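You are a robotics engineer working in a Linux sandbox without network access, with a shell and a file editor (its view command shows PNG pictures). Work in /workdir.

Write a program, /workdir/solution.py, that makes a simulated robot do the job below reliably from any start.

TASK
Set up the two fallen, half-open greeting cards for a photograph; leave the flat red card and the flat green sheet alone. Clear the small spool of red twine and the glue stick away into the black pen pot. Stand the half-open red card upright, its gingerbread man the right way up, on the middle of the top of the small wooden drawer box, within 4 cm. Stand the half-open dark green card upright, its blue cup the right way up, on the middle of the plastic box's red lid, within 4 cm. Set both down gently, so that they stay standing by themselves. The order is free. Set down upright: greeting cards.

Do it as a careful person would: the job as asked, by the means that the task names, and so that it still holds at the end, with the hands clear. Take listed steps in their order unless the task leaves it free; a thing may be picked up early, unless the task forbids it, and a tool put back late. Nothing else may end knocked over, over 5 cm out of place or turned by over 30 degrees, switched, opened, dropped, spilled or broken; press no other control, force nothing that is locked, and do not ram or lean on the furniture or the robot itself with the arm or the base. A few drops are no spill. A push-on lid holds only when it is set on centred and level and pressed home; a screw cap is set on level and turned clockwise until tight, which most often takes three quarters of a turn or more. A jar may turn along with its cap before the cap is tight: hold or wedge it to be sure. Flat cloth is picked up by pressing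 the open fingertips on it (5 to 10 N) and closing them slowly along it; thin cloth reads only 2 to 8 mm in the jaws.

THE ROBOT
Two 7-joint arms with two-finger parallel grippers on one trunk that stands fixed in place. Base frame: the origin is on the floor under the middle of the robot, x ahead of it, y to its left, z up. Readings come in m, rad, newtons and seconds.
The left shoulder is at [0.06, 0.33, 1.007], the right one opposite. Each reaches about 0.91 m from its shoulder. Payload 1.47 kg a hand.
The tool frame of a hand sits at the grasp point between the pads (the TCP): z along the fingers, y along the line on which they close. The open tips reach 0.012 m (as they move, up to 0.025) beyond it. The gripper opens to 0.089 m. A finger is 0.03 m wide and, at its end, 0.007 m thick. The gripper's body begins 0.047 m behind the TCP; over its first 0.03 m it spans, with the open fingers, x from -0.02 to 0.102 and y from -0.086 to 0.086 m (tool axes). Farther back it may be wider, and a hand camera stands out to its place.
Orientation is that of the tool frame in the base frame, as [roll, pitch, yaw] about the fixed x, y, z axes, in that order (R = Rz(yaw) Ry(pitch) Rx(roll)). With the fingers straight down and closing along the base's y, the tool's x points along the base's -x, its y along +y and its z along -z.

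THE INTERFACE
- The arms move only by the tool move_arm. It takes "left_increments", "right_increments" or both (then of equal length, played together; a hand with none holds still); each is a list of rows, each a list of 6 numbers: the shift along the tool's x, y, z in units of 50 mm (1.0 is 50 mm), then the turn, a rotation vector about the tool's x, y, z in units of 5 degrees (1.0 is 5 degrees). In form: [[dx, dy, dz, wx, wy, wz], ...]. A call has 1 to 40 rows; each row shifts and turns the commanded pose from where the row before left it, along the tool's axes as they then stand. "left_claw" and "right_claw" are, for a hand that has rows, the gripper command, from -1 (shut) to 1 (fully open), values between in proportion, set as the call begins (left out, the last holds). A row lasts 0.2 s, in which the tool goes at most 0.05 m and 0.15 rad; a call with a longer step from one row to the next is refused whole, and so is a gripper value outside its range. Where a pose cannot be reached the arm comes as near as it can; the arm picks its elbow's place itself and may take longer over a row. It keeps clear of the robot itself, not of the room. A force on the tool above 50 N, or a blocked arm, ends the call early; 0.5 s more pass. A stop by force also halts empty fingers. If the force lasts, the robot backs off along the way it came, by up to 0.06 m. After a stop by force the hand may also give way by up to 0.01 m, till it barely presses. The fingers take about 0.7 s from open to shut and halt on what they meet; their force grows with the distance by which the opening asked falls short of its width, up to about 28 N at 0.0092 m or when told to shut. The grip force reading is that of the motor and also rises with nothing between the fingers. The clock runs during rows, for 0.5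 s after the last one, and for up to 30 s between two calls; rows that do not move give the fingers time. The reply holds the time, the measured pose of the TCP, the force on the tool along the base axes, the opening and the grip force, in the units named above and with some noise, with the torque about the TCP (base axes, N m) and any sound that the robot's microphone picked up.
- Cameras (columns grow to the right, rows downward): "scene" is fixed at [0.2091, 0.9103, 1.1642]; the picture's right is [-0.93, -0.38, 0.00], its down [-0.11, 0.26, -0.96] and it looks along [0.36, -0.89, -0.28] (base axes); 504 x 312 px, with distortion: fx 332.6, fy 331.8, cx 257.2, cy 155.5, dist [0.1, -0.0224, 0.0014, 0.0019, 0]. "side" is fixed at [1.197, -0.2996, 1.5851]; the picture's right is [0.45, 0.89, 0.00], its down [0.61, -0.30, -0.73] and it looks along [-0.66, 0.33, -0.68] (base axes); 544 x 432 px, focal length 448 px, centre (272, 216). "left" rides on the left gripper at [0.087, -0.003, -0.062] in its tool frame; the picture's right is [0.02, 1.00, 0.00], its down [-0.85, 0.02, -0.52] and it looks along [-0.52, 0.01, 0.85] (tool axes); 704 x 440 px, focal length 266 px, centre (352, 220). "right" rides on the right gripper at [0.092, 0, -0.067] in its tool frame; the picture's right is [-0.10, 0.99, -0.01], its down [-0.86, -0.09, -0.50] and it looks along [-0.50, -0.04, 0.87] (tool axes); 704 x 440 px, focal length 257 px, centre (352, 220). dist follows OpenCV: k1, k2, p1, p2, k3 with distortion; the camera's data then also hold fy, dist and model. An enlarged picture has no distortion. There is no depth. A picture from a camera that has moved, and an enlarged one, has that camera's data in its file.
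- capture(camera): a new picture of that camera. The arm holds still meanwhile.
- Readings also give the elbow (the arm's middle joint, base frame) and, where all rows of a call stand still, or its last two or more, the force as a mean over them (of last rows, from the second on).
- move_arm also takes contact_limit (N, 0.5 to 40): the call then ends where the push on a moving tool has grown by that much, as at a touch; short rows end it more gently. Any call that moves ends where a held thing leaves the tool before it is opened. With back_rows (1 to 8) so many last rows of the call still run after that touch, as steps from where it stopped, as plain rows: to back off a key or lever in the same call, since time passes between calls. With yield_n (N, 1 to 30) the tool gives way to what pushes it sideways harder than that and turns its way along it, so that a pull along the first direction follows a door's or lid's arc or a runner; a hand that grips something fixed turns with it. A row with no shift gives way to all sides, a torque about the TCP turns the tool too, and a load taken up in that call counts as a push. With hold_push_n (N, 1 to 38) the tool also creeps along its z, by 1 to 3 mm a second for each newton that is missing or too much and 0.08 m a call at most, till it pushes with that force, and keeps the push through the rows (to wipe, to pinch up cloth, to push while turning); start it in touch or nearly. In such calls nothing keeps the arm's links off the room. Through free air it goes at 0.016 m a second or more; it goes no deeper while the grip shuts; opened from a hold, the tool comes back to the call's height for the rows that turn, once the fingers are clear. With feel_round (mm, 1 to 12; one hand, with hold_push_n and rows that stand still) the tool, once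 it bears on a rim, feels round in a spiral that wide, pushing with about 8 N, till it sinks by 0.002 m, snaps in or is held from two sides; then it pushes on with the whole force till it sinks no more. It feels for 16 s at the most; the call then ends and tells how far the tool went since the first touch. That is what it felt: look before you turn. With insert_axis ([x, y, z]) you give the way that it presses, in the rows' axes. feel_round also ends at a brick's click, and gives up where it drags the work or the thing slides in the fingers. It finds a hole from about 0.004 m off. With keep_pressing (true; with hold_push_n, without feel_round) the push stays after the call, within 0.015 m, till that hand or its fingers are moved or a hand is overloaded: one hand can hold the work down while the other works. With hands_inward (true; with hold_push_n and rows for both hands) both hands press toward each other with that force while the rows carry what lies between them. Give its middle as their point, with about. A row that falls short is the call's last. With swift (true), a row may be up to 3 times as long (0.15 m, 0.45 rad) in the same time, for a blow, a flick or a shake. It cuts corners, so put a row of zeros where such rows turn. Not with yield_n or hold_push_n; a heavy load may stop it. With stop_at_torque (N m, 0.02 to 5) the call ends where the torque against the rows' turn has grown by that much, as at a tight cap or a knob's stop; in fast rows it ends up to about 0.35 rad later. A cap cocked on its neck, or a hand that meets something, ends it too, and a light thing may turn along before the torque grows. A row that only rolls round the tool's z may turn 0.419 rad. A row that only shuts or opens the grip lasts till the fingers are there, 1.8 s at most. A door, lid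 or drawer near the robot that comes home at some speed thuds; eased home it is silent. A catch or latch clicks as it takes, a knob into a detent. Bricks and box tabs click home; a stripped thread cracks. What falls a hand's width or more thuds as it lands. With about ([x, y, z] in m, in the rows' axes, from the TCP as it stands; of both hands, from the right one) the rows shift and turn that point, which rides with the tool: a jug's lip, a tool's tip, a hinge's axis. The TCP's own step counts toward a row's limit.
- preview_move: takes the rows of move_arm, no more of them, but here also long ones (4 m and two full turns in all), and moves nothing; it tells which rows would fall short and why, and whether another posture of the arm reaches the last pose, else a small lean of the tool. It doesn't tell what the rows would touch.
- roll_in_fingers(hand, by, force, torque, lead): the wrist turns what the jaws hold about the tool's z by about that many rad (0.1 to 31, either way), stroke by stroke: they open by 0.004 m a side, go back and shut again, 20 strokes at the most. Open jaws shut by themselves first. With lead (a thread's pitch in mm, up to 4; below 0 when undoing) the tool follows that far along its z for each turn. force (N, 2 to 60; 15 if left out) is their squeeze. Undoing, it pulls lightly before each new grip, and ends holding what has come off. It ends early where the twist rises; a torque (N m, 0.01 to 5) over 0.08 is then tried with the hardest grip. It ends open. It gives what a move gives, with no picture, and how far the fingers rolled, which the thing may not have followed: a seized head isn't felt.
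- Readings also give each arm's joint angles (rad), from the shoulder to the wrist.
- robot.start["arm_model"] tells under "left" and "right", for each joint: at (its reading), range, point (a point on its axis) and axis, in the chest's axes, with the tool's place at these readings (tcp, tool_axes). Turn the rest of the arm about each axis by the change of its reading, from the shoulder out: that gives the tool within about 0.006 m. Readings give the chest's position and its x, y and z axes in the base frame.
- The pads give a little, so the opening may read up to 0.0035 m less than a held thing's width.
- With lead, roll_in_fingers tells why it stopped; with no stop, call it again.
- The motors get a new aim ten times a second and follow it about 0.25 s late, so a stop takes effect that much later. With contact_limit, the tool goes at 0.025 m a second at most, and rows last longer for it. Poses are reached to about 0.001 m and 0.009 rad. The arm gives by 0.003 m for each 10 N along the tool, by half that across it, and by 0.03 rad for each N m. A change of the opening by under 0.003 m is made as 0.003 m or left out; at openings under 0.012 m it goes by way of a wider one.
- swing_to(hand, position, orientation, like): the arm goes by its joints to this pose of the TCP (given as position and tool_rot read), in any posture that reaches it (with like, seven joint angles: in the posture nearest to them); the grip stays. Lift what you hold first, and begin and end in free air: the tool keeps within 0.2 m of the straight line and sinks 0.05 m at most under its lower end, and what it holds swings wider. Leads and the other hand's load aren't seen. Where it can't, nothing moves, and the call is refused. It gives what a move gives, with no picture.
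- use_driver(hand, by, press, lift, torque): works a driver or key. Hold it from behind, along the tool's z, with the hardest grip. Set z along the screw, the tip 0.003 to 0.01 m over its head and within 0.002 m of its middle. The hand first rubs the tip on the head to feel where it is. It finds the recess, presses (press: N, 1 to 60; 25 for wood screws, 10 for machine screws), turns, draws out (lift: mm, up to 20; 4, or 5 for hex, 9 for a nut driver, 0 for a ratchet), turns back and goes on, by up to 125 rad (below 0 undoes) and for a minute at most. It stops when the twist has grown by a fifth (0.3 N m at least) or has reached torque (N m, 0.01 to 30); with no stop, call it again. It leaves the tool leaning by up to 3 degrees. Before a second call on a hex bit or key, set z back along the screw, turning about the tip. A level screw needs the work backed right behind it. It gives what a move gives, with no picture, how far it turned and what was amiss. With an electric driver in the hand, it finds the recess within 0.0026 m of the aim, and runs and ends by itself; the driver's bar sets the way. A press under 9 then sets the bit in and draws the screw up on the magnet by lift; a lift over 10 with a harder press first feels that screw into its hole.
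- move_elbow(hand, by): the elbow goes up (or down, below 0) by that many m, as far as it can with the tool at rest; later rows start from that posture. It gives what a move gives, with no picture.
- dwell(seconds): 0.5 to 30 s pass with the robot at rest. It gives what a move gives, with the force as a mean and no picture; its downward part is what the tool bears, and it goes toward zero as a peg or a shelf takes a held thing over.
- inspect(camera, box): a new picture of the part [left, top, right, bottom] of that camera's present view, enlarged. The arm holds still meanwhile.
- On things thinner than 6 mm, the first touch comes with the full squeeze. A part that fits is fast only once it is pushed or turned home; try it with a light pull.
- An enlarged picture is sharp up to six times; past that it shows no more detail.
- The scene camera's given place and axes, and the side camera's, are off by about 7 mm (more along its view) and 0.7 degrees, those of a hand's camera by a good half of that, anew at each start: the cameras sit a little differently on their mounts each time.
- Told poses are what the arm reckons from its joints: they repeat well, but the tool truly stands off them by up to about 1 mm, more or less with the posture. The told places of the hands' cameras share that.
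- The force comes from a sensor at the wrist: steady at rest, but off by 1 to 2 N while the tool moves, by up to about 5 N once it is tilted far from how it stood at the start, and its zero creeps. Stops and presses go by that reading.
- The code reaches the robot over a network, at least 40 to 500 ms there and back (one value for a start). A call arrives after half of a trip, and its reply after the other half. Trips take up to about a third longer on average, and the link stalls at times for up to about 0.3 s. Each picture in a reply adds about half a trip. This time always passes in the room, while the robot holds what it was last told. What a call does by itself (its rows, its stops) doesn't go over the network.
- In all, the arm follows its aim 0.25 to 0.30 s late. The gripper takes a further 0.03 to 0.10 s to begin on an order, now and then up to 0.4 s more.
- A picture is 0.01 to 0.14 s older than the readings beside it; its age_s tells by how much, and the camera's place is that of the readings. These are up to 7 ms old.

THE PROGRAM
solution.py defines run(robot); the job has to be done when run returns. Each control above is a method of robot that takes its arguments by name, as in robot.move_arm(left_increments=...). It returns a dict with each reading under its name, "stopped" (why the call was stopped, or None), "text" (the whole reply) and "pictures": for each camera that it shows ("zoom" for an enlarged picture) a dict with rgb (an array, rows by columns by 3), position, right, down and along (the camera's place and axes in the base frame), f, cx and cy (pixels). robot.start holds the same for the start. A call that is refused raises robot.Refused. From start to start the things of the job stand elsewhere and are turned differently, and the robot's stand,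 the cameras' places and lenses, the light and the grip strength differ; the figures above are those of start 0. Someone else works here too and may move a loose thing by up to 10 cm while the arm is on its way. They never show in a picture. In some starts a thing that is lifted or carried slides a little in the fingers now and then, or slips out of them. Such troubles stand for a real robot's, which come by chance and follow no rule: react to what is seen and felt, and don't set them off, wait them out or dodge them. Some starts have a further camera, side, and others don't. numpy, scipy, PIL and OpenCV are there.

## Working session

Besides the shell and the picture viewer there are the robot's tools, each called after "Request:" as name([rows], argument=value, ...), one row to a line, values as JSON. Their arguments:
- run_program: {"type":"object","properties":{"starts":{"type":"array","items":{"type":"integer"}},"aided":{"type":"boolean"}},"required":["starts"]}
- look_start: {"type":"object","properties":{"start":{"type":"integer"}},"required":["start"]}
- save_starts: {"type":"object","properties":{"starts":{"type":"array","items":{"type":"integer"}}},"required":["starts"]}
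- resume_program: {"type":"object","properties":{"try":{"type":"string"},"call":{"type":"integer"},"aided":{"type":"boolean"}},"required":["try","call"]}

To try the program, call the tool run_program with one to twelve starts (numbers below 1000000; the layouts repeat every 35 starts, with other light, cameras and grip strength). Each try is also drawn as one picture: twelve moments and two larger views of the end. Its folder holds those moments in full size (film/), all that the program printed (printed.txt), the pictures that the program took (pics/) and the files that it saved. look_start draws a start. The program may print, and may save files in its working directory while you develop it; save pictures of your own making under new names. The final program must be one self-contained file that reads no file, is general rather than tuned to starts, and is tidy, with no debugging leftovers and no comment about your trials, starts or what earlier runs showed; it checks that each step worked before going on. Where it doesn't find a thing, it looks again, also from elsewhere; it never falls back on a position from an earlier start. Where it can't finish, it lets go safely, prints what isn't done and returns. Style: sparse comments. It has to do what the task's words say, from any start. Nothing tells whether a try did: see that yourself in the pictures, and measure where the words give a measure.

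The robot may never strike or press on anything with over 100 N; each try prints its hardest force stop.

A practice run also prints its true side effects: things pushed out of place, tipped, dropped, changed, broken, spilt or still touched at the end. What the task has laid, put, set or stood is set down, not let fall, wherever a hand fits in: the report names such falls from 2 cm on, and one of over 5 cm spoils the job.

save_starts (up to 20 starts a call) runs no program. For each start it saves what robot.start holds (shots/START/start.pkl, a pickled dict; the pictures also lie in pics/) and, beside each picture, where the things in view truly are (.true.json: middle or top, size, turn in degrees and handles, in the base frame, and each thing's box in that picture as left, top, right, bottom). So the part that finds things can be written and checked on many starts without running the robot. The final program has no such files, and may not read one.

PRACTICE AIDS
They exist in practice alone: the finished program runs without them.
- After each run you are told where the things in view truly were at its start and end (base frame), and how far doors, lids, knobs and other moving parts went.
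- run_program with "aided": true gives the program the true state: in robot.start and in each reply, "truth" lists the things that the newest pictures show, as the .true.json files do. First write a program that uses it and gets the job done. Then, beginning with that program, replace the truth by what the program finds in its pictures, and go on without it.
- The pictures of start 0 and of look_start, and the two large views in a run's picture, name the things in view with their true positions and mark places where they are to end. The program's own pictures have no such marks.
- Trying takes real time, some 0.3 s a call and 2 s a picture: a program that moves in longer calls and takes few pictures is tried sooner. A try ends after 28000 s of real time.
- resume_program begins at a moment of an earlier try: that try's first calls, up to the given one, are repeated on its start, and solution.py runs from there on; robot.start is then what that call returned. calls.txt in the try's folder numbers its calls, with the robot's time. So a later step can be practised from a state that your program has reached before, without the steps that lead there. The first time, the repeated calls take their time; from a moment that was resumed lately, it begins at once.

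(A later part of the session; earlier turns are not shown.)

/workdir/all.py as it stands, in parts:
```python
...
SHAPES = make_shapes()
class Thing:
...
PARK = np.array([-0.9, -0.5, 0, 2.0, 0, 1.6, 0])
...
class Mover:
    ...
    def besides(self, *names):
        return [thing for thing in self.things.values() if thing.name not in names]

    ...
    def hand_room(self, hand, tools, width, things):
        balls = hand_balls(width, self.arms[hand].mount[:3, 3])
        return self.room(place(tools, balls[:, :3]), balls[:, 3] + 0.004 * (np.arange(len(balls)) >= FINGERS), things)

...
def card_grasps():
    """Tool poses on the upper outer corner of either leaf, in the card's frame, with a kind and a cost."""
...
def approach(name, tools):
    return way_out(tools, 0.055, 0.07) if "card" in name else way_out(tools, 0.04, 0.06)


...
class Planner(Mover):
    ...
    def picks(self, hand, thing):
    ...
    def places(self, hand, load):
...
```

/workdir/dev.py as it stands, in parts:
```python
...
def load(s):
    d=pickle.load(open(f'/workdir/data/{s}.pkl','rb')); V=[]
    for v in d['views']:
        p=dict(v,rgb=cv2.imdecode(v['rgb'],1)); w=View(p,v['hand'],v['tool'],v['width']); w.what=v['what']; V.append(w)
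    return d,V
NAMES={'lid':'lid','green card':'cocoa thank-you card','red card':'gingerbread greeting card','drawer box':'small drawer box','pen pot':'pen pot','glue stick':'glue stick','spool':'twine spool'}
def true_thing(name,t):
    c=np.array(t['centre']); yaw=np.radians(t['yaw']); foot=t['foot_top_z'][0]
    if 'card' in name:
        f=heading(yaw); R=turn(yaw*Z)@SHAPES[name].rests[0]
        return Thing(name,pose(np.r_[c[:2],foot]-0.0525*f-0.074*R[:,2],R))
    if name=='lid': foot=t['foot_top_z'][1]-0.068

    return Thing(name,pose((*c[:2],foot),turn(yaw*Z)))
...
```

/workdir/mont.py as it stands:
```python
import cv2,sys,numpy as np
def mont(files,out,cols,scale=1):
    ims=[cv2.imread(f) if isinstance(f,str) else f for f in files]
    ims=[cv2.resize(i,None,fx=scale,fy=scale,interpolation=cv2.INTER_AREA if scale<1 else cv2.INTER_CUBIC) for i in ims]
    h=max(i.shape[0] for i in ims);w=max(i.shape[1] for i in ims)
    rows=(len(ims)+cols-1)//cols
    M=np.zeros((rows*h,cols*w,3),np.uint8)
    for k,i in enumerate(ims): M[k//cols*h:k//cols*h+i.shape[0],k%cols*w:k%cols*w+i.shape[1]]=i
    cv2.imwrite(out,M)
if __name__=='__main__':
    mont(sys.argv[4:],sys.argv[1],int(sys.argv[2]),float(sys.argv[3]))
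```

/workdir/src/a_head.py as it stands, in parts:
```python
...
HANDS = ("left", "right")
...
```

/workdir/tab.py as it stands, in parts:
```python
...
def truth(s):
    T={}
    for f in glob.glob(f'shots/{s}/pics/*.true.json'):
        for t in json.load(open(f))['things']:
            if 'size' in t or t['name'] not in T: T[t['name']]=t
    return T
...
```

```bash
cd /workdir; cat src/f_move.py src/g_plan.py
```

```text
# ---------------------------------------------------------------- moving and looking

PARK = np.array([-0.9, -0.5, 0, 2.0, 0, 1.6, 0])
TRAVEL_ROOM = 0.03


class Mover:
    """The robot, and what it knows of its surroundings. A load is a Thing placed in the tool frame."""

    def __init__(self, robot):
        self.robot, self.state = robot, robot.start
        self.arms = {hand: Arm(hand, robot.start) for hand in HANDS}
        self.offsets = {hand: np.eye(4) for hand in HANDS}
        self.things, self.loads, self.desk = {}, {}, 0.85

    def tool(self, hand):
        return tool_pose(self.state, hand)

    def joints(self, hand):
        return np.array(self.state[hand + "_joint angles"], float)

    def width(self, hand):
        return float(np.clip(self.state[hand + "_width"], 0, FULL_OPEN))

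    def besides(self, *names):
        return [thing for thing in self.things.values() if thing.name not in names]

    def held(self, hand):
        return Thing(self.loads[hand].name, self.tool(hand) @ self.loads[hand].T)

    def room(self, points, radii, things):
        gaps = np.min([points[..., 2] - self.desk] + [thing.distance(points) for thing in things], 0)
        return (gaps - radii).min(-1)

    def hand_room(self, hand, tools, width, things):
        balls = hand_balls(width, self.arms[hand].mount[:3, 3])
        return self.room(place(tools, balls[:, :3]), balls[:, 3] + 0.004 * (np.arange(len(balls)) >= FINGERS), things)

    def load_room(self, tools, load, things):
        points = place(tools @ load.T, load.shape.body)
        return np.min([np.ones(points.shape[:-1])] + [thing.distance(points) for thing in things], 0).min(-1)

    def arm_room(self, hand, q, things):
        """Room left around the arm: to the things, the robot itself, and whatever hangs high over the desk."""
        arm, other = self.arms[hand], HANDS[hand == "left"]
        centres, radii = arm.balls(q, FULL_OPEN)
        centres, radii = centres[..., FINGERS - 1:, :], radii[FINGERS - 1:]
        gaps = [np.hypot(centres[..., 0] - arm.shoulder[0] + 0.17, centres[..., 1]) - 0.035,
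                np.maximum(self.desk + 0.66 - centres[..., 2], 0.62 - np.linalg.norm((centres - arm.shoulder)[..., :2], axis=-1))]
        for side in HANDS:
            post = solid_distance(centres, pose(self.arms[side].shoulder - 0.12 * Z), np.array([0.065, 0.065, 0.18]), True)
            gaps.append(post + (np.arange(len(radii)) >= len(radii) - 4) * (side == hand))
        near, sizes = self.arms[other].balls(self.joints(other), FULL_OPEN)
        gaps += [np.linalg.norm(centres - p, axis=-1) - r - 0.03 for p, r in zip(near[-15:], sizes[-15:])]
        return np.minimum((np.min(gaps, 0) - radii).min(-1), self.room(centres[..., -9:, :], radii[-9:] + 0.01, things))

    def free_room(self, hand, q):
        tools, things = self.arms[hand].forward(q)[0], self.besides()
        room = np.minimum(self.hand_room(hand, tools, self.width(hand), things), self.arm_room(hand, q, things) + 0.02)
        if hand in self.loads:
            low = place(tools @ self.loads[hand].T, self.loads[hand].shape.hull)[..., 2].min(-1) - self.desk
            room = np.min([room, low - 0.02, self.load_room(tools, self.loads[hand], things)], 0)
        return room

    def move(self, hand, goals, step=0.025, touch=None):
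        """Straight moves of the tool. True if they ended at a touch."""
        rows, at = [], self.tool(hand)
        for goal in goals:
            length, angle = gap(at, goal)
            for T in glide(at, goal, int(max(length / step, angle / min(0.1, 4 * step))) + 1):
                rows.append([*(T[:3, 3] - at[:3, 3]) @ at[:3, :3] / 0.05, *turn_of(at[:3, :3].T @ T[:3, :3]) / np.radians(5)])
                at = T
        for k in range(0, len(rows), 40):
            more = {"contact_limit": touch} if touch else {}
            self.state = self.robot.move_arm(**{hand + "_increments": np.array(rows[k:k + 40]).tolist()}, **more)
            if self.state["stopped"]:
                if touch and "force changed" in self.state["stopped"]:
                    return True
                raise Trouble(f"the {hand} arm stopped: {self.state['stopped']}")
        length, angle = gap(self.tool(hand), at)
        if length > 0.005 or angle > 0.04:
            raise Trouble(f"the {hand} arm fell short")
        return False

    def grip(self, hand, width):
        claw = float(np.clip(2 * width / FULL_OPEN - 1, -1, 1))
        self.state = self.robot.move_arm(**{hand + "_increments": [[0.0] * 6] * 5, hand + "_claw": claw})

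    def raised(self, hand, q):
        arm = self.arms[hand]
        T = arm.forward(q)[0]
        return arm.solve(shifted(T, 0.13 * Z + 0.12 * (arm.shoulder - T[:3, 3]) * (1, 1, 0)), q[None], 12)[0][0]

    def route_room(self, hand, route):
        """The least room on a way by joints; a way that the robot might not take as it is counts as tight."""
        rooms = []
        for a, b in zip(route, route[1:]):
            t = np.linspace(0, 1, 8 + int(14 * np.abs(b - a).max()))[:, None]
            q = a + (b - a) * t
            p = self.arms[hand].forward(q)[0][:, :3, 3]
            stray = np.linalg.norm(p - p[0] - (p[-1] - p[0]) * t, axis=1).max()
            sink = min(p[0, 2], p[-1, 2]) - p[:, 2].min()
            rooms += [self.free_room(hand, q).min(), TRAVEL_ROOM + 0.1 * min(0.18 - stray, 3 * (0.04 - sink))]
        return min(rooms)

    def travel(self, hand, goal):
        """Go by the joints to a posture, round everything that is known."""
        start = self.joints(hand)
        if np.abs(goal - start).max() < 0.06:
            return
        lifted, above = self.raised(hand, start), self.raised(hand, goal)
        between = self.raised(hand, (lifted + above) / 2)
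        enough = min(TRAVEL_ROOM, self.free_room(hand, np.array([start, goal])).min() - 0.003)
        best = -np.inf, []
        for vias in ([], [self.raised(hand, (start + goal) / 2)], [lifted], [above], [lifted, above], [lifted, between, above],
                     [lifted, self.raised(hand, lifted), self.raised(hand, above), above], [lifted, PARK, above]):
            room = self.route_room(hand, [start, *vias, goal])
            if room > best[0]:
                best = room, vias
            if room >= enough:
                break
        if best[0] < min(enough, 0.01):
            raise Trouble(f"no free way for the {hand} arm")
        for q in [*best[1], goal]:
            T = self.arms[hand].forward(q)[0]
            try:
                self.state = self.robot.swing_to(hand=hand, position=T[:3, 3].tolist(), like=q.tolist(),
                                                 orientation=Rotation.from_matrix(T[:3, :3]).as_euler("xyz").tolist())
            except self.robot.Refused as refusal:
                raise Trouble(f"the {hand} arm can't swing there: {refusal}") from None
            if self.state["stopped"]:
                raise Trouble(f"the {hand} arm stopped: {self.state['stopped']}")

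    def bring(self, hand, goal):
        self.travel(HANDS[hand == "left"], PARK)
        self.travel(hand, goal)

    def look(self, hand, thing=None):
        """A picture from this hand, enlarged round the thing if one is given."""
        picture = self.robot.start["pictures"][hand]
        size = np.array(picture["rgb"].shape[1::-1])
        low, high = np.zeros(2), size
        if thing is not None:
            camera = self.tool(hand) @ self.arms[hand].mount
            points = (thing.hull - camera[:3, 3]) @ camera[:3, :3]
            depth = np.maximum(points[:, 2:], 0.02)
            pixels = np.clip(points[:, :2] / depth * picture["f"] + (picture["cx"], picture["cy"]), 0, size)
            span = size * np.clip(((np.ptp(pixels, axis=0) + 0.04 * picture["f"] / depth.mean()) / size).max(), 0.18, 1)
            low = np.clip((pixels.min(0) + pixels.max(0) - span) / 2, 0, size - span)
            high = low + span
        zoom = self.robot.inspect(camera=hand, box=[int(round(v)) for v in (*low, *high)])["pictures"]["zoom"]
        view = View(zoom, hand, self.tool(hand), self.width(hand))
        view.T = view.told @ self.offsets[hand]
        return view

    def aims(self, hand, eyes, targets, downs):
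        """Tool poses that put the camera at the eyes, with the targets a little above the picture's middle."""
        cameras = [pose(eye, axes(target - eye, np.cross(down, target - eye)) @ turn(-0.15 * X))
                   for eye, target, down in zip(eyes, targets, downs)]
        return np.array(cameras) @ np.linalg.inv(self.arms[hand].mount)

    def look_round(self, thing, count=2, slope=0.6, distance=0.36, whole=False, start_with=()):
        """Pictures of a thing from several directions that nothing known blocks; slope: their lean from upright."""
        target, others = thing.centre, self.besides(thing.name, "pen pot")
        hands = [hand for hand in HANDS if hand not in self.loads]
        hand = min(hands, key=lambda h: np.linalg.norm(target - self.arms[h].shoulder))
        self.travel(HANDS[hand == "left"], PARK)
        arm, ways, eyes, downs = self.arms[hand], [], [], []
        back = unit((arm.shoulder - target) * (1, 1, 0))
        for lean in (slope, slope + 0.3):
            for way in np.sin(lean) * heading(np.arange(10) * np.pi / 5) + np.cos(lean) * Z:
                for reach in (distance, distance + 0.14):
                    for down in (back, turn(1.1 * Z) @ back, turn(-1.1 * Z) @ back):
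                        ways.append(way), eyes.append(target + reach * way), downs.append(down - 0.5 * Z)
        ways, eyes = np.array(ways), np.array(eyes)
        index, q = arm.postures(self.aims(hand, eyes, [target] * len(eyes), downs), 1)
        sights = target + (eyes[index, None] - target) * np.linspace(0.04, 0.7, 30)[:, None]
        hidden = np.min([np.ones(len(q))] + [other.distance(sights).min(1) for other in others], 0)
        cost = (arm.strain(q) + 5 * np.linalg.norm(eyes[index] - target, axis=1) - 2 * ways[index, 2]
                + 2 * ramp(hidden, 0.025, 0.005) + 100 * (self.free_room(hand, q) < 0.05))
        views = list(start_with)
        while len(views) < count and len(q):
            alike = sum(4 * ramp(ways[index] @ unit(view.eye - target), np.cos(1.5 * slope), 1) for view in views)
            k = np.argmin(cost + alike + 0.2 * np.abs(q - self.joints(hand)).max(1))
            if cost[k] > 50:
                break
            cost[k] += 100
            try:
                self.travel(hand, q[k])
            except Trouble:
                continue
            views.append(self.look(hand, None if whole else thing))
        if not views:
            raise Trouble(f"no view of the {thing.name}")
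        return views


# ---------------------------------------------------------------- planning

GOALS = {"glue stick": "pen pot", "spool": "pen pot", "red card": "drawer box", "green card": "lid"}
SUPPORTS = {"drawer box": BOX_TOP, "lid": LID_FLOOR}
THICKNESS = {"glue stick": 2 * STICK_RADIUS, "spool": 2 * SPOOL_RADIUS, "red card": 0.001, "green card": 0.001}
TILTS = np.radians([0, 14, -14, 28, -28, 42, -42])
Option = namedtuple("Option", "cost hand tool hover kind last")


def opening(name):
    return THICKNESS[name] + 0.023


def card_grasps():
    """Tool poses on the upper outer corner of either leaf, in the card's frame, with a kind and a cost."""
    for side in (-1, 1):
        along = leaf(side)[0]
        for slope in np.radians([10, 25, 40, 55, 72, 90]):
            back = np.cos(slope) * along + np.sin(slope) * Z
            for sign in (1, -1):
                T = pose(0.081 * along + 0.121 * Z + 0.025 * back, axes(-back, sign * (along * back[2] - Z * np.cos(slope))))
                yield T, (side, slope, sign), 2 * (slope - 0.8) ** 2


def round_grasps(thing):
    """Tool poses on either end of the stick or the spool, upright or lying."""
    height, up = 2 * thing.shape.half[2], thing.T[2, :3]
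    upright, small = abs(up[2]) > 0.9, thing.name == "spool"
    tilts = TILTS if upright else np.radians([90, -90] if small else [55, -55, 70, -70])
    for end in (1, -1):
        E = pose(height * (end + 1) / 2 * Z, axes(end * Z, X if upright else up))
        for tilt in tilts:
            bite = 0.016 if not (small and upright) else 0.009
            for side in heading(np.arange(12) * np.pi / 6 if upright else np.array([-0.4, 0, 0.4])):
                back = np.cos(tilt) * Z + np.sin(abs(tilt)) * side
                R = axes(-back, (1 if tilt >= 0 else -1) * (np.sin(abs(tilt)) * Z - np.cos(tilt) * side))
                tip = -bite * Z - 0.003 * np.sin(abs(tilt)) ** 4 * side
                yield E @ pose(tip + tip_reach(THICKNESS[thing.name]) * back, R), tilt, 0.5 * tilt ** 2


def way_out(tools, back, up):
    """From these poses back along the fingers and then straight up, in six steps."""
    behind = shifted(tools, -back * tools[..., :3, 2])
    return np.concatenate([glide(tools, behind, 3), glide(behind, shifted(behind, up * Z), 3)], -3)


def way_up(tools, height):
    return glide(tools, shifted(tools, height * Z), 5)


def approach(name, tools):
    return way_out(tools, 0.055, 0.07) if "card" in name else way_out(tools, 0.04, 0.06)


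def standing_pose(support, yaw):
    R = turn(yaw * Z)
    return pose(support.T[:3, 3] + SUPPORTS[support.name] * Z - R @ (0.051 * X), R)


def pot_spots(pot, inside, load, turns):
    """For each turn of the tool, the best pose to let the load go in the pot, and its cost."""
    hand = hand_balls(THICKNESS[load.name] + 0.005, np.zeros(3))[:FINGERS + 12]
    fingers = hand[:FINGERS].reshape(2, -1, 4)
    body = place(load.T, load.shape.body)
    balls = np.vstack([hand, ((fingers[:, 1:] + fingers[:, :-1]) / 2).reshape(-1, 4), np.c_[body, np.zeros(len(body))]])
    shifts = np.array([(x, y, 0) for x in range(-8, 9) for y in range(-8, 9) if x * x + y * y < 66]) * 0.003
    rim, floor = pot.T[2, 3] + POT_HEIGHT, pot.T[2, 3] + POT_FLOOR
    filling = [(p, thing.shape.half[0] * (1.25 if thing.name == "spool" else 1)) for thing in inside for p in place(
        thing.T, thing.shape.centre + np.linspace(-1, 1, 9)[:, None] * (thing.shape.half[2] - thing.shape.half[0]) * Z)]
    tools, costs = [], []
    for R in turns:
        origins = (pot.T[:3, 3] + shifts - R @ load.centre) * (1, 1, 0)
        points = origins[:, None] + balls[:, :3] @ R.T
        wall = np.linalg.norm((points - pot.T[:3, 3])[..., :2], axis=2)
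        wall = np.maximum(0, np.maximum(POT_BORE - wall, wall - POT_RADIUS))
        apart = [np.linalg.norm((points - p)[..., :2], axis=2) for p, _ in filling]
        heights = []
        for margin in (0.0025, 0.004):
            size = balls[:, 3] + margin
            lowest = np.where(wall < size, rim + np.sqrt(np.maximum(0, size ** 2 - wall ** 2)), floor + balls[:, 3])
            for (p, radius), d in zip(filling, apart):
                reach = size + radius - 0.001
                lowest = np.maximum(lowest, (d < reach) * (p[2] + np.sqrt(np.maximum(0, reach ** 2 - d ** 2))))
            heights.append((lowest - points[..., 2]).max(1))
        falls = np.array(heights) + (body @ R[2]).min() - floor
        cost = 40 * falls[0] + 150 * np.maximum(0, falls[0] - 0.04) + 15 * np.minimum(falls[1], falls[0] + 0.02)
        if not inside:
            cost -= (30 if load.name == "glue stick" else 10) * np.linalg.norm(shifts, axis=1)
        k = np.argmin(cost)
        tools.append(pose(origins[k] + heights[0][k] * Z, R))
        costs.append(cost[k] + (6 if load.name == "glue stick" else 0.5) * (1 - abs(R[2] @ load.T[:3, 2]))
                     + 100 * (falls[0][k] > 0.085))
    return np.array(tools), np.array(costs)


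class Planner(Mover):
    def within_reach(self, hand, tools):
        return np.linalg.norm(tools[:, :3, 3] - 0.22 * tools[:, :3, 2] - self.arms[hand].shoulder, axis=1) < 0.78

    def options(self, hand, tools, costs, kinds, first, second):
        """Postures from which the arm can follow both paths; it comes in along `first` and leaves along `second`."""
        arm, keep = self.arms[hand], np.flatnonzero(self.within_reach(hand, tools) & (costs < 50))
        if not len(keep):
            return []
        index, q = arm.postures(tools[keep], 2)
        index = keep[index]
        (way_in, strain_in), (way_off, strain_off) = arm.follow(q, first[index]), arm.follow(q, second[index])
        cost = costs[index] + np.maximum(strain_in, strain_off)
        for k in np.flatnonzero(cost < 50):
            room = self.arm_room(hand, np.vstack([q[k], way_in[k, 1::2], way_off[k, ::2]]), self.besides()).min()
            cost[k] += 2 * ramp(room, 0.04, 0) + 100 * (room < 0)
        return [Option(cost[k], hand, tools[index[k]], way_in[k, -1], kinds[index[k]], way_off[k, -1])
                for k in np.argsort(cost) if cost[k] < 50]

    def picks(self, hand, thing):
        grasps, kinds, costs = zip(*(card_grasps() if "card" in thing.name else round_grasps(thing)))
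        tools, width, others = thing.T @ np.array(grasps), opening(thing.name), self.besides(thing.name)
        coming, lift = approach(thing.name, tools), way_up(tools, 0.16)
        poses = np.concatenate([tools[:, None], coming], 1)
        room = np.minimum(self.hand_room(hand, poses, width, others + [thing]).min(1),
                          self.hand_room(hand, lift, width, others).min(1))
        rising = [thing.shape.body @ thing.T[:3, :3].T + thing.T[:3, 3] + z * Z for z in np.arange(0, 0.12, 0.006)]
        pinned = any(np.min(other.distance(np.array(rising[2:]))) < min(0, np.min(other.distance(rising[0]))) - 0.003
                     or "card" in other.name and np.min(thing.distance(place(other.T, other.shape.body) - 0.012 * Z)) < -0.002
                     for other in others if other.name != "pen pot")
        spare = self.hand_room(hand, poses + pose(0.02 * Z, np.zeros((3, 3))) * (np.arange(4)[:, None] < 3), width, others).min(1)
        costs = np.array(costs) + 2 * ramp(room, 0.008, 0) + ramp(spare, 0.025, 0) + 100 * (room < 0.001) + 10 * pinned
        return self.options(hand, tools, costs, kinds, coming, lift)

    def contents(self):
        return [self.things[name] for name in ("glue stick", "spool") if self.is_done(name)]

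    def places(self, hand, load):
        target = self.things[GOALS[load.name]]
        others = self.besides(load.name)
        back = unit((self.arms[hand].shoulder - target.centre) * (1, 1, 0))
        if target.name == "pen pot":
            turns = [turn(a * Z) @ axes(-Z, back) @ turn(tilt * Y) for a in np.arange(12) * np.pi / 6
                     for tilt in (*TILTS, 0.98, -0.98, 1.22, -1.22)]
            near = self.within_reach(hand, np.array([pose(target.centre + 0.04 * Z, R) for R in turns]))
            turns = [R for R, ok in zip(turns, near) if ok and R[:, 2] @ back < 0.1
                     and (abs(R[2] @ load.T[:3, 2]) > 0.94 or load.name == "spool" and R[2, 2] < -0.7)]
            if not turns:
                return []
            tools, costs = pot_spots(target, self.contents(), load, turns)
            coming = leaving = way_up(tools, 0.13)
            others = [thing for thing in others if np.linalg.norm(thing.centre - target.centre) > POT_RADIUS + 0.01]
            room = self.hand_room(hand, np.concatenate([tools[:, None], coming], 1), opening(load.name), others).min(1)
            kinds = [None] * len(tools)
        else:
            long_side = np.arctan2(target.T[1, 0], target.T[0, 0])
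            kinds = long_side + np.arange(24) * np.pi / 12
            cards = np.array([standing_pose(target, yaw) for yaw in kinds])
            tools = cards @ np.linalg.inv(load.T)
            costs = 0.4 * (1 - cards[:, :3, :3] @ leaf(-1)[1] @ unit(-target.centre * (1, 1, 0)))
            if target.name == "lid":
                costs += 4 * (np.abs(np.sin(kinds - long_side)) > 0.1)
            coming, leaving = way_up(tools, 0.07), way_out(tools, 0.06, 0.07)
            room = np.minimum(self.hand_room(hand, np.concatenate([tools[:, None], coming, leaving], 1), 0.024, others).min(1),
                              self.load_room(coming, load, self.besides(load.name, target.name)).min(1))
        costs = costs + ramp(room, 0.03, 0) + 100 * (room < 0.005)
        return self.options(hand, tools, costs, kinds, coming, leaving)

    def plan(self, name):
        """The best way to pick the thing up such that the same hand can set it down, or None."""
        thing, best = self.things[name], (50, None)
        for hand in HANDS:
            places = {}
            for pick in self.picks(hand, thing):
                if pick.cost - 1 > best[0]:
                    break
                if pick.kind not in places:
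                    places[pick.kind] = self.places(hand, Thing(name, np.linalg.inv(pick.tool) @ thing.T))
                for option in places[pick.kind]:
                    cost = pick.cost + option.cost + 0.25 * np.linalg.norm(option.hover - pick.last)
                    if cost < best[0]:
                        best = cost, pick
        return best[1] and best[1]._replace(cost=best[0])

    def is_done(self, name):
        if name not in self.things or GOALS[name] not in self.things:
            return False
        thing, target = self.things[name], self.things[GOALS[name]]
        off = thing.centre - target.T[:3, 3]
        if target.name == "pen pot":
            return np.hypot(*off[:2]) < POT_BORE and off[2] < POT_HEIGHT
        return (np.hypot(*off[:2]) < 0.03 and thing.T[2, 2] > np.cos(0.14)
                and abs(off[2] - CARD_HEIGHT / 2 - SUPPORTS[target.name]) < 0.012)
```

```bash
cd /workdir; cat dev.py t8.py t9.py t11.py tab.py exp/e7.py; ls; ls exp
```

```text
import pickle,sys,time,glob
import numpy as np,cv2
from mont import mont
src=''.join(open(f).read() for f in sorted(glob.glob('/workdir/src/*.py')))
exec(compile(src,'all.py','exec'),globals()); open('/workdir/all.py','w').write(src)
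STARTS=sorted(int(f.split('/')[-1][:-4]) for f in glob.glob('/workdir/data/[0-9]*.pkl'))
def load(s):
    d=pickle.load(open(f'/workdir/data/{s}.pkl','rb')); V=[]
    for v in d['views']:
        p=dict(v,rgb=cv2.imdecode(v['rgb'],1)); w=View(p,v['hand'],v['tool'],v['width']); w.what=v['what']; V.append(w)
    return d,V
NAMES={'lid':'lid','green card':'cocoa thank-you card','red card':'gingerbread greeting card','drawer box':'small drawer box','pen pot':'pen pot','glue stick':'glue stick','spool':'twine spool'}
def true_thing(name,t):
    c=np.array(t['centre']); yaw=np.radians(t['yaw']); foot=t['foot_top_z'][0]
    if 'card' in name:
        f=heading(yaw); R=turn(yaw*Z)@SHAPES[name].rests[0]
        return Thing(name,pose(np.r_[c[:2],foot]-0.0525*f-0.074*R[:,2],R))
    if name=='lid': foot=t['foot_top_z'][1]-0.068

    return Thing(name,pose((*c[:2],foot),turn(yaw*Z)))
def err(a,b):
    d=(a.centre-b.centre)*1e3; n=a.shape.turns
    w=np.degrees(turn_of(a.T[:3,:3]@b.T[:3,:3].T)); x=a.T[:3,0];y=b.T[:3,0]
    yaw=np.degrees(np.arctan2(x[1],x[0])-np.arctan2(y[1],y[0])); yaw=0 if n==0 else (yaw+180/n)%(360/n)-180/n
    return np.r_[d,yaw]
def draw(v,things,scale=1):
    im=cv2.resize(v.rgb[...,::-1],None,fx=scale,fy=scale,interpolation=cv2.INTER_CUBIC)
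    for t in things:
        s=scan(t,v,v.free,0.004)
        if s is None: continue
        for p in (v.project(s[0])+0.5)*scale-0.5: cv2.circle(im,tuple(np.int32(p*16)),20,(255,255,0),-1,cv2.LINE_AA,4)
    return im
np.set_printoptions(suppress=True,linewidth=220)
from dev import *
area=(np.array([0.0,-0.95]),np.array([1.0,0.95]))
for s in [int(a) for a in sys.argv[1:]] or STARTS:
    d,V=load(s); S=[v for v in V if not v.what]; t0=time.time()
    z=desk_height(S,area); off={h:np.eye(4) for h in HANDS}
    for rnd in (0,1):
      known=[]; line=''
      for n in list(SHAPES)[:7 if rnd else 5]:
        small=n in('glue stick','spool')
        G=guesses(n,S,known,area,z,[0],8 if small else 4); tt=true_thing(n,d['truth'][NAMES[n]])
        play=(0.02,0.02,0.002 if rnd else 0.01,*[0.2 if 'card' in n else 0.01]*2,0.3)
        G=[fit(g,S,known,play,z,reaches=NARROW if small else WIDE) for g in G]
        for g in G: g.score*=np.exp(-0.5*((g.hull[:,2].min()-z)/(0.01 if rnd else 0.02))**4)
        b=max(G,key=lambda g:g.score); 
        ok=[np.linalg.norm(g.centre-tt.centre)<0.02 for g in G]
        T=max([g.score for g,o in zip(G,ok) if o]+[0]); F=max([g for g,o in zip(G,ok) if not o],key=lambda g:g.score)
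        line+=' %s %.2f/%.2f'%(n[:3],T,F.score)
        if F.score>0.7*T: line+='(%s z%d t%d)'%(np.round((F.centre-tt.centre)[:2],2),1e3*(F.hull[:,2].min()-z),np.degrees(np.linalg.norm(resting(F,z)[3:])))
        known.append(b)
      if not rnd:
        calibrate(known,S,off); z=np.median([k.hull[:,2].min() for k in known if k.name!='pen pot'])
      print('%2d'%s,line)
from dev import *
ims={}
for s in STARTS:
    d,V=load(s); S=[v for v in V if not v.what]; t0=time.time()
    TT=[true_thing(n,d['truth'][NAMES[n]]) for n in SHAPES]; K=[Thing(t.name,t.T) for t in TT]
    off={h:np.eye(4) for h in HANDS}
    use=[k for k in K if k.name not in('spool',)]
    calibrate(use,S if 's' in sys.argv else V,off)
    for v in V: v.T=v.told@off[v.hand]
    z=TT[0].T[2,3]
    for k in K:
        if k not in use: fit(k,V,[o for o in K if o is not k],z,firm=(0.01,0.002))
    print('%2d'%s,' '.join(k.name[:3]+''.join('%5.1f'%x for x in err(k,t)[:3]) for k,t in zip(K,TT)))
    for v in V:
        if v.what and s in(0,4,9,12): ims.setdefault(v.what,[]).append(draw(v,K))
out=[]
for k in ('twine spool','glue stick','pen pot','lid','small drawer box'):
    L=ims[k]; out+=[L[i] for i in np.linspace(0,len(L)-1,3).astype(int)]
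mont(out,'v/a.png',3,0.9)
from dev import *
from tab import truth
class Fake:
    def __init__(s,st): s.start=st
for s in [int(a) for a in sys.argv[1:]] or range(35):
    st=pickle.load(open(f'shots/{s}/start.pkl','rb')); T=truth(s)
    if not all(NAMES[n] in T for n in SHAPES): print(s,'missing',[n for n in SHAPES if NAMES[n] not in T]); continue
    P=Planner(Fake(st)); P.state=dict(st,**{h+'_joint angles':PARK for h in HANDS})
    P.things={n:true_thing(n,T[NAMES[n]]) for n in SHAPES}; P.desk=T['glue stick']['foot_top_z'][0]
    line=''
    for n in GOALS:
        t0=time.time(); p=P.plan(n)
        if p is None: line+=f' | {n[:3]} NONE'; continue
        load=Thing(n,np.linalg.inv(p.tool)@P.things[n].T); o=min(P.places(p.hand,load),key=lambda o:o.cost+0.25*np.linalg.norm(o.hover-p.last))
        P.things[n]=Thing(n,o.tool@load.T); pot=P.things['pen pot']
        line+=' | %s %s %.1f %.0fs '%(n[:3],p.hand[0],p.cost,time.time()-t0)
        if 'card' in n: line+='a%d s%d yaw%d'%(np.degrees(p.kind[1]),p.kind[2],(np.degrees(o.kind)+180)%360-180)
        else:
            fall=P.things[n].hull[:,2].min()-pot.T[2,3]-POT_FLOOR
            line+='t%d fall%d off%s'%(np.degrees(p.kind),fall*1e3,np.round((P.things[n].centre-pot.centre)[:2]*1e3).astype(int)); P.things[n].T[2,3]-=fall
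    print('%2d'%s,line,flush=True)
import json,glob,pickle,sys
import numpy as np
def truth(s):
    T={}
    for f in glob.glob(f'shots/{s}/pics/*.true.json'):
        for t in json.load(open(f))['things']:
            if 'size' in t or t['name'] not in T: T[t['name']]=t
    return T
if __name__=='__main__':
  S=sorted(int(x.split('/')[1]) for x in glob.glob('shots/*'))
  for s in S:
    d=pickle.load(open(f'shots/{s}/start.pkl','rb'))
    print(s,'side' in d['pictures'],d['left_position'],np.round(d['left_tool_rot'],1),d['right_position'],np.round(d['right_tool_rot'],1),d['pictures']['scene']['position'],round(d['pictures']['left']['f']),round(d['pictures']['right']['f']),d['pictures']['left']['rgb'].shape,'dist' in d['pictures']['left'],'dist' in d['pictures']['right'])
  names=sorted({n for s in S for n in truth(s)})
  print(names)
  for s in S:
    T=truth(s)
    print(s,' | '.join((n[:4]+' %.2f %.2f %d %d'%(*T[n]['centre'][:2],T[n].get('yaw',0),T[n].get('tilt',0)) if n in T and 'centre' in T[n] else n[:4]+str(T.get(n))) for n in names if n!='scrap box'))


import pickle,time
SURVEY=(((0.32,0.50,1.28),(0.42,0.54),-170),((0.62,0.32,1.25),(0.66,0.28),110),((0.68,0.02,1.24),(0.68,0.02),150),
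        ((0.36,0.04,1.22),(0.60,0.04),160),((0.44,0.46,1.20),(0.62,0.22),-150),((0.44,0.18,1.26),(0.52,0.22),60))
def survey_goals(arm):
    s=np.sign(arm.shoulder[1]); m=np.array([1,s,1])
    out=[]
    for at,aim,down in SURVEY:
        at=np.array(at)*m; aim=np.array([*aim,0.76])*m; d=heading(np.radians(down))*m
        z=unit(aim-at); out.append(pose(at,axes(z,np.cross(d,z)))@np.linalg.inv(arm.mount))
    return np.array(out)
def run(robot):
    st=robot.start; A={h:Arm(h,st) for h in HANDS}; views=[]; rng=np.random.default_rng(0)
    TR={t['name']:t for t in st['truth'] if 'size' in t}
    def swing(h,q):
        nonlocal st
        T=A[h].forward(q)[0]
        try:
            st=robot.swing_to(hand=h,position=T[:3,3].tolist(),orientation=Rotation.from_matrix(T[:3,:3]).as_euler('xyz').tolist(),like=q.tolist())
        except robot.Refused as e:
            print('REFUSED',e,np.round(q,2)); return False
        if st['stopped'] or np.abs(np.array(st[h+'_joint angles'])-q).max()>0.15: print(h,st['stopped'],np.round(q,2),np.round(np.array(st[h+'_joint angles'])-q,2))
        return True
    def shot(h,box,what):
        r=robot.inspect(camera=h,box=box); p=r['pictures']['zoom']
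        for t in r['truth']:
            if 'size' in t: TR.setdefault(t['name'],t)
        views.append(dict(p,what=what,hand=h,tool=tool_pose(st,h),width=st[h+'_width'],q={g:st[g+'_joint angles'] for g in HANDS}))
        return p
    park=np.array([-0.9,-0.5,0,2.0,0,1.6,0.])
    swing('right',park); swing('left',park)
    for h in HANDS:
        G=survey_goals(A[h]); i,q=A[h].postures(G,1)
        if len(i)<6: print(h,i)
        for k,qq in zip(i,q):
            if not swing(h,qq): continue
            p=shot(h,[0,0,704,440],None); C=camera_pose(p)
            for n,t in list(TR.items()):
                if n.split()[0] not in ('twine','pen','glue','gingerbread','small','lid') and 'thank' not in n or n=='twine drawer': continue
                c=(np.array(t['centre'])-C[:3,3])@C[:3,:3]; u,v=p['cx']+p['f']*c[0]/c[2],p['cy']+p['f']*c[1]/c[2]
                r=max(37,p['f']*(np.linalg.norm(t['size'])/2+0.02)/c[2]*(1 if n!='small drawer box' else 0.8))
                if c[2]>0 and np.linalg.norm(c)<0.6 and 60<u<644 and 35<v<300 and rng.random()<0.5:
                    r=min(r,200); u=np.clip(u,1.6*r,704-1.6*r); v=np.clip(v,r,440-r)
                    shot(h,[int(u-1.6*r),int(v-r),int(u+1.6*r),int(v+r)],n)
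        swing(h,park)
    for v in views: v['rgb']=cv2.imencode('.png',v['rgb'])[1]
    pickle.dump(dict(views=views,truth=TR,start={k:(v if k!='pictures' else {c:{a:b for a,b in p.items() if a!='rgb'} for c,p in v.items()}) for k,v in robot.start.items()}),open('survey.pkl','wb'))
all.py
data
dev.py
exp
mont.py
pics
runs
shots
solution.py
src
start0
t1.py
t10.py
t11.py
t2.py
t3.py
t4.py
t5.py
t6.py
t7.py
t8.py
t9.py
tab.py
v
base.py
e1.py
e2.py
e3.py
e4.py
e5.py
e6.py
e7.py
kin.py
```

View /workdir/start0/pics/000_side.png

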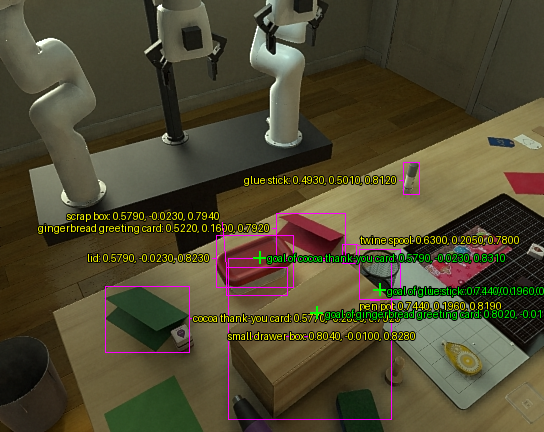

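```bash
cd /workdir; python tab.py | tail -35; ls runs | tail; time python t11.py 0 1 30
```

```text
0 bellNone | buttNone | coco 0.58 -0.28 -59 90 | foamNone | gemsNone | ging 0.52 0.16 -61 90 | glue 0.49 0.50 122 0 | ink None | ink None | lid 0.58 -0.02 -89 0 | pen  0.74 0.20 53 0 | smal 0.80 -0.01 -80 0 | twinNone | twin 0.63 0.20 -84 0
1 bellNone | buttNone | coco 0.51 -0.44 -72 90 | foamNone | gemsNone | ging 0.59 -0.03 -81 104 | glue 0.53 0.03 -6 0 | ink None | ink None | lid 0.54 -0.19 -92 0 | pen  0.87 0.04 7 0 | smal 0.77 -0.23 -85 0 | twinNone | twin 0.66 0.03 -96 0
2 bellNone | buttNone | coco 0.50 -0.34 -64 90 | foamNone | gemsNone | ging 0.49 0.10 -66 90 | glue 0.44 0.25 -148 0 | ink None | ink None | lid 0.52 -0.10 -89 0 | pen  0.81 0.17 81 0 | smal 0.75 -0.09 -80 0 | twinNone | twin 0.60 0.14 -89 0
3 bellNone | buttNone | coco 0.60 -0.29 -60 90 | foamNone | gemsNone | ging 0.55 0.15 -61 90 | glue 0.49 0.25 -156 0 | ink None | ink None | lid 0.59 -0.05 -85 0 | pen  0.78 0.18 -10 0 | smal 0.83 -0.02 -83 0 | twinNone | twin 0.65 0.19 -85 0
4 bellNone | buttNone | coco 0.56 -0.35 -64 90 | foamNone | gemsNone | ging 0.56 0.10 -79 90 | glue 0.46 0.12 162 0 | ink None | ink None | lid 0.58 -0.09 -71 0 | pen  0.86 0.20 108 0 | smal 0.81 -0.10 -84 0 | twinNone | twin 0.65 0.13 -88 0
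5 bell 0.71 0.39 0 0 | butt 0.65 0.46 0 0 | coco 0.67 0.05 -27 90 | foam 0.65 0.46 0 0 | gemsNone | ging 0.39 0.39 -29 90 | glue 0.13 0.55 123 0 | ink None | ink None | lid 0.54 0.27 -48 0 | pen  0.59 0.69 -110 0 | smal 0.72 0.40 -45 0 | twinNone | twin 0.46 0.49 -52 0
6 bellNone | buttNone | coco 0.51 -0.38 -66 90 | foamNone | gemsNone | ging 0.50 0.06 -68 90 | glue 0.56 0.19 -68 0 | ink None | ink None | lid 0.52 -0.14 -101 0 | pen  0.78 0.13 -155 0 | smal 0.76 -0.14 -82 0 | twinNone | twin 0.61 0.09 -91 0
7 bellNone | buttNone | coco 0.52 -0.38 -68 90 | foamNone | gemsNone | ging 0.52 0.06 -69 90 | glue 0.55 0.29 -85 0 | ink None | ink None | lid 0.54 -0.13 -86 0 | pen  0.76 0.10 111 0 | smal 0.78 -0.14 -92 0 | twinNone | twin 0.64 0.09 -92 0
8 bellNone | buttNone | coco 0.51 -0.30 -64 90 | foamNone | gemsNone | ging 0.49 0.14 -66 90 | glue 0.43 0.38 17 0 | ink None | ink None | lid 0.54 -0.05 -93 0 | pen  0.78 0.20 112 0 | smal 0.76 -0.05 -89 0 | twinNone | twin 0.61 0.18 -89 0
9 bellNone | buttNone | coco 0.46 -0.45 -72 90 | foamNone | gemsNone | ging 0.50 -0.01 -73 90 | glue 0.49 0.27 6 0 | ink None | ink None | lid 0.50 -0.20 -89 0 | pen  0.73 -0.02 95 0 | smal 0.74 -0.24 -90 0 | twinNone | twin 0.61 0.01 -96 0
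10 bellNone | buttNone | coco 0.49 -0.35 -67 90 | foamNone | gemsNone | ging 0.49 0.10 -68 90 | glue 0.57 0.31 137 0 | ink  0.59 -0.31 -92 0 | ink  0.59 -0.31 -92 0 | lid 0.52 -0.09 -95 0 | pen  0.72 0.11 -160 0 | smal 0.75 -0.11 -88 0 | twinNone | twin 0.60 0.13 -92 0
11 bellNone | buttNone | coco 0.49 -0.34 -62 90 | foamNone | gemsNone | ging 0.46 0.11 -64 90 | glue 0.41 0.33 -87 0 | ink None | ink None | lid 0.51 -0.08 -105 0 | pen  0.77 0.23 -91 0 | smal 0.73 -0.07 -87 0 | twinNone | twin 0.57 0.15 -87 0
12 bellNone | buttNone | coco 0.54 -0.33 -63 90 | foamNone | gemsNone | ging 0.51 0.12 -64 90 | glue 0.53 0.44 158 0 | ink None | ink None | lid 0.56 -0.07 -85 0 | pen  0.74 0.18 -171 0 | smal 0.77 -0.07 -88 0 | twinNone | twin 0.62 0.16 -87 0
13 bellNone | buttNone | coco 0.51 -0.43 -69 90 | foamNone | gemsNone | ging 0.53 0.01 -71 90 | glue 0.68 0.22 57 0 | ink None | ink None | lid 0.55 -0.19 -81 0 | pen  0.80 0.07 172 0 | smal 0.78 -0.20 -93 0 | twinNone | twin 0.65 0.04 -94 0
14 bellNone | buttNone | coco 0.52 -0.32 -63 90 | foamNone | gemsNone | ging 0.50 0.13 -65 90 | glue 0.50 0.24 -143 0 | ink None | ink None | lid 0.54 -0.08 -83 0 | pen  0.73 0.18 140 0 | smal 0.77 -0.07 -78 0 | twinNone | twin 0.61 0.17 -88 0
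15 bellNone | buttNone | coco 0.54 -0.34 -61 90 | foamNone | gemsNone | ging 0.49 0.10 -62 90 | glue 0.61 0.25 -45 0 | ink None | ink None | lid 0.54 -0.09 -104 0 | pen  0.76 0.22 -60 0 | smal 0.77 -0.08 -80 0 | twinNone | twin 0.60 0.14 -85 0
16 bellNone | buttNone | coco 0.49 -0.35 -65 90 | foamNone | gemsNone | ging 0.48 0.10 -67 90 | glue 0.56 0.25 63 0 | ink  0.59 -0.31 -90 0 | ink  0.59 -0.31 -90 0 | lid 0.51 -0.09 -83 0 | pen  0.71 0.11 -86 0 | smal 0.74 -0.11 -79 0 | twinNone | twin 0.59 0.13 -90 0
17 bellNone | buttNone | coco 0.52 -0.35 -65 90 | foamNone | gemsNone | ging 0.51 0.09 -66 90 | glue 0.50 0.26 76 0 | ink None | ink None | lid 0.54 -0.11 -78 0 | pen  0.82 0.18 -4 0 | smal 0.78 -0.10 -88 0 | twinNone | twin 0.62 0.13 -89 0
18 bell 0.79 -0.01 0 0 | butt 0.78 0.08 0 0 | coco 0.57 -0.28 -62 90 | foamNone | gems 0.79 -0.01 0 0 | ging 0.53 0.17 -63 90 | glue 0.53 0.54 14 0 | ink  0.67 -0.23 -87 0 | ink  0.67 -0.23 -87 0 | lid 0.57 -0.01 -88 0 | pen  0.81 0.25 -83 0 | smal 0.80 -0.01 -86 0 | twin 0.80 -0.11 0 0 | twin 0.64 0.21 -87 0
19 bellNone | buttNone | coco 0.49 -0.37 -68 90 | foamNone | gemsNone | ging 0.50 0.07 -70 90 | glue 0.46 0.16 7 0 | ink  0.59 -0.34 -93 0 | ink  0.59 -0.34 -93 0 | lid 0.52 -0.12 -80 0 | pen  0.72 0.10 10 0 | smal 0.74 -0.14 -83 0 | twinNone | twin 0.62 0.10 -93 0
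20 bellNone | buttNone | coco 0.58 -0.33 -59 90 | foamNone | gemsNone | ging 0.53 0.11 -61 90 | glue 0.41 0.25 78 0 | ink None | ink None | lid 0.58 -0.09 -96 0 | pen  0.84 0.20 -175 0 | smal 0.80 -0.07 -69 0 | twinNone | twin 0.63 0.15 -84 0
21 bellNone | buttNone | coco 0.49 -0.36 -65 90 | foamNone | gemsNone | ging 0.48 0.08 -66 90 | glue 0.58 0.34 -165 0 | ink None | ink None | lid 0.51 -0.12 -109 0 | pen  0.81 0.14 -15 0 | smal 0.74 -0.12 -84 0 | twinNone | twin 0.59 0.12 -90 0
22 bellNone | buttNone | coco 0.54 -0.30 -63 90 | foamNone | gemsNone | ging 0.51 0.14 -65 90 | glue 0.56 0.43 41 0 | ink None | ink None | lid 0.55 -0.07 -95 0 | pen  0.80 0.23 24 0 | smal 0.77 -0.06 -75 0 | twinNone | twin 0.62 0.18 -88 0
23 bellNone | buttNone | coco 0.50 -0.29 -62 90 | foamNone | gemsNone | ging 0.46 0.15 -64 90 | glue 0.43 0.35 -162 0 | ink  0.60 -0.25 -87 0 | ink  0.60 -0.25 -87 0 | lid 0.51 -0.06 -71 0 | pen  0.74 0.20 -71 0 | smal 0.74 -0.03 -84 0 | twinNone | twin 0.57 0.19 -87 0
24 bellNone | buttNone | coco 0.53 -0.41 -69 90 | foamNone | gemsNone | ging 0.55 0.04 -73 90 | glue 0.60 0.12 104 0 | ink  0.63 -0.37 -94 0 | ink  0.63 -0.37 -94 0 | lid 0.56 -0.17 -113 0 | pen  0.80 0.12 -92 0 | smal 0.79 -0.17 -94 0 | twinNone | twin 0.66 0.07 -94 0
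25 bellNone | buttNone | coco 0.50 -0.35 -66 90 | foamNone | gemsNone | ging 0.50 0.10 -68 90 | glue 0.62 0.44 -128 0 | ink None | ink None | lid 0.51 -0.10 -105 0 | pen  0.80 0.12 35 0 | smal 0.74 -0.11 -90 0 | twinNone | twin 0.61 0.13 -91 0
26 bellNone | buttNone | coco 0.51 -0.42 -72 90 | foamNone | gemsNone | ging 0.55 0.02 -73 90 | glue 0.55 0.30 -9 0 | ink None | ink None | lid 0.55 -0.18 -79 0 | pen  0.82 0.07 174 0 | smal 0.79 -0.20 -97 0 | twinNone | twin 0.66 0.04 -97 0
27 bellNone | buttNone | coco 0.52 -0.40 -71 90 | foamNone | gemsNone | ging 0.56 0.04 -73 90 | glue 0.73 0.42 -99 0 | ink None | ink None | lid 0.56 -0.17 -86 0 | pen  0.77 0.05 -130 0 | smal 0.80 -0.18 -92 0 | twinNone | twin 0.67 0.06 -96 0
28 bellNone | buttNone | coco 0.49 -0.40 -67 90 | foamNone | gemsNone | ging 0.50 0.04 -68 90 | glue 0.61 0.26 -44 0 | ink None | ink None | lid 0.53 -0.16 -85 0 | pen  0.71 0.07 -88 0 | smal 0.75 -0.16 -90 0 | twinNone | twin 0.61 0.07 -91 0
29 bellNone | buttNone | coco 0.46 -0.41 -72 90 | foamNone | gemsNone | ging 0.50 0.03 -73 90 | glue 0.42 0.10 142 0 | ink None | ink None | lid 0.50 -0.17 -109 0 | pen  0.81 0.06 -45 0 | smal 0.74 -0.19 -96 0 | twinNone | twin 0.62 0.05 -96 0
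30 bell 0.56 -0.59 0 0 | butt 0.60 -0.51 0 0 | coco 0.21 -0.61 -106 90 | foamNone | gems 0.56 -0.59 0 0 | ging 0.50 -0.27 -108 90 | glue 0.58 -0.08 -116 0 | ink  0.32 -0.65 -131 0 | ink  0.32 -0.65 -131 0 | lid 0.40 -0.44 -129 0 | pen  0.67 -0.38 -66 0 | smal 0.56 -0.60 -116 0 | twin 0.52 -0.68 0 0 | twin 0.60 -0.32 -131 0
31 bellNone | buttNone | coco 0.47 -0.43 -68 90 | foamNone | gemsNone | ging 0.48 0.01 -70 90 | glue 0.59 0.36 70 0 | ink None | ink  0.57 -0.40 -93 0 | lid 0.51 -0.17 -74 0 | pen  0.79 0.03 93 0 | smal 0.74 -0.20 -84 0 | twinNone | twin 0.60 0.04 -93 0
32 bellNone | buttNone | coco 0.49 -0.33 -64 90 | foamNone | gemsNone | ging 0.47 0.11 -65 90 | glue 0.39 0.44 159 0 | ink None | ink None | lid 0.52 -0.09 -96 0 | pen  0.72 0.21 112 0 | smal 0.75 -0.08 -80 0 | twinNone | twin 0.58 0.15 -89 0
33 bellNone | buttNone | coco 0.44 -0.38 -72 90 | foamNone | gemsNone | ging 0.50 0.07 -79 90 | glue 0.41 0.07 -133 0 | ink None | ink None | lid 0.51 -0.13 -107 0 | pen  0.81 0.07 71 0 | smal 0.72 -0.16 -96 0 | twinNone | twin 0.60 0.08 -96 0
34 bellNone | buttNone | coco 0.52 -0.38 -62 90 | foamNone | gemsNone | ging 0.50 0.07 -82 90 | glue 0.50 0.13 138 0 | ink None | ink None | lid 0.54 -0.13 -86 0 | pen  0.69 0.10 -69 0 | smal 0.76 -0.11 -84 0 | twinNone | twin 0.60 0.11 -87 0
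013_start12
013_start15
013_start18
013_start21
013_start24
013_start30
013_start33
013_start34
013_start7
013_start9
 0  | glu l 0.1 1s t-28 fall0 off[ 9 -9] | spo l 5.7 6s t42 fall51 off[ 9 -9] | red r 1.3 0s a40 s1 yaw-140 | gre r 0.7 1s a40 s1 yaw-89
 1  | glu l 0.8 1s t28 fall0 off[ 9 -3] | spo l 9.5 2s t42 fall69 off[3 0] | red NONE | gre r 0.6 1s a40 s1 yaw-92
30  | glu r -0.2 2s t14 fall0 off[ 0 12] | spo r 4.7 5s t28 fall43 off[ 0 12] | red NONE | gre r 0.6 1s a40 s1 yaw-129
real	0m20.746s
user	0m20.784s
sys	0m0.116s
```

```bash
cd /workdir; cat > t12.py <<'E'
from dev import *
from tab import truth
class Fake:
    def __init__(s,st): s.start=st
for s in [int(a) for a in sys.argv[1:]]:
    st=pickle.load(open(f'shots/{s}/start.pkl','rb')); T=truth(s)
    P=Planner(Fake(st)); P.state=dict(st,**{h+'_joint angles':PARK for h in HANDS})
    P.things={n:true_thing(n,T[NAMES[n]]) for n in SHAPES if n not in('glue stick','spool')}; P.desk=T['glue stick']['foot_top_z'][0]
    th=P.things['red card']; print(s,np.round(th.T,3),T[NAMES['red card']])
    for h in HANDS:
        pk=P.picks(h,th); print(h,[(round(p.cost,1),p.kind[0],round(np.degrees(p.kind[1])),p.kind[2]) for p in pk])
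        for k in {p.kind:p for p in pk}.values():
            pl=P.places(h,Thing('red card',np.linalg.inv(k.tool)@th.T)); print('   ',k.kind,len(pl),[round(o.cost,1) for o in pl[:3]])
    grasps, kinds, costs = zip(*card_grasps()); tools=th.T@np.array(grasps); poses=np.concatenate([tools[:,None],approach('red card',tools)],1)
    for o in P.besides(): print(o.name,np.round(1e3*P.hand_room('right',poses,0.024,[o]).min(1)[12:]).astype(int))
    print('desk',np.round(1e3*P.hand_room('right',poses,0.024,[]).min(1)[12:]).astype(int))
E
python t12.py 1 30
```

```text
1 [[ 0.15  -0.043 -0.988  0.654]
 [-0.949  0.272 -0.156  0.036]
 [ 0.276  0.961  0.     0.758]
 [ 0.     0.     0.     1.   ]] {'name': 'gingerbread greeting card', 'centre': [0.589, -0.027, 0.804], 'size': [0.105, 0.056, 0.148], 'yaw': -81.0, 'tilt': 104, 'foot_top_z': [0.758, 0.849], 'box': [257, 184, 320, 262]}
left []
right []
lid [-42 -42 -39 -39 -34 -34 -15 -15  -8 -15 -20 -35]
green card [ 18  18  15  15  10  10   2   2  -8 -15 -20 -35]
red card [ 11  11  11  11  10  10   2   2  -8 -15 -20 -35]
drawer box [ 11  18  15  15  10  10   2   2  -8 -15 -20 -35]
pen pot [ 18  18  15  15  10  10   2   2  -8 -15 -20 -35]
desk [ 18  18  15  15  10  10   2   2  -8 -15 -20 -35]
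30 [[-0.297  0.085 -0.951  0.586]
 [-0.914  0.262  0.309 -0.24 ]
 [ 0.276  0.961  0.     0.756]
 [ 0.     0.     0.     1.   ]] {'name': 'gingerbread greeting card', 'centre': [0.499, -0.267, 0.784], 'size': [0.105, 0.056, 0.148], 'yaw': -108.0, 'tilt': 90, 'foot_top_z': [0.756, 0.812], 'box': [164, 126, 250, 233]}
left []
right []
lid [-26 -26  -6  -6  10  10   2   2  -8 -16 -20 -36]
green card [ 18  18  15  15  10  10   2   2  -8 -16 -20 -36]
red card [ 11  11  11  11  10  10   2   2  -8 -16 -20 -36]
drawer box [ 18  18  15  15  10  10   2   2  -8 -16 -20 -36]
pen pot [ 18  18  15  15  10  10   2   2  -8 -16 -20 -36]
desk [ 18  18  15  15  10  10   2   2  -8 -16 -20 -36]
```

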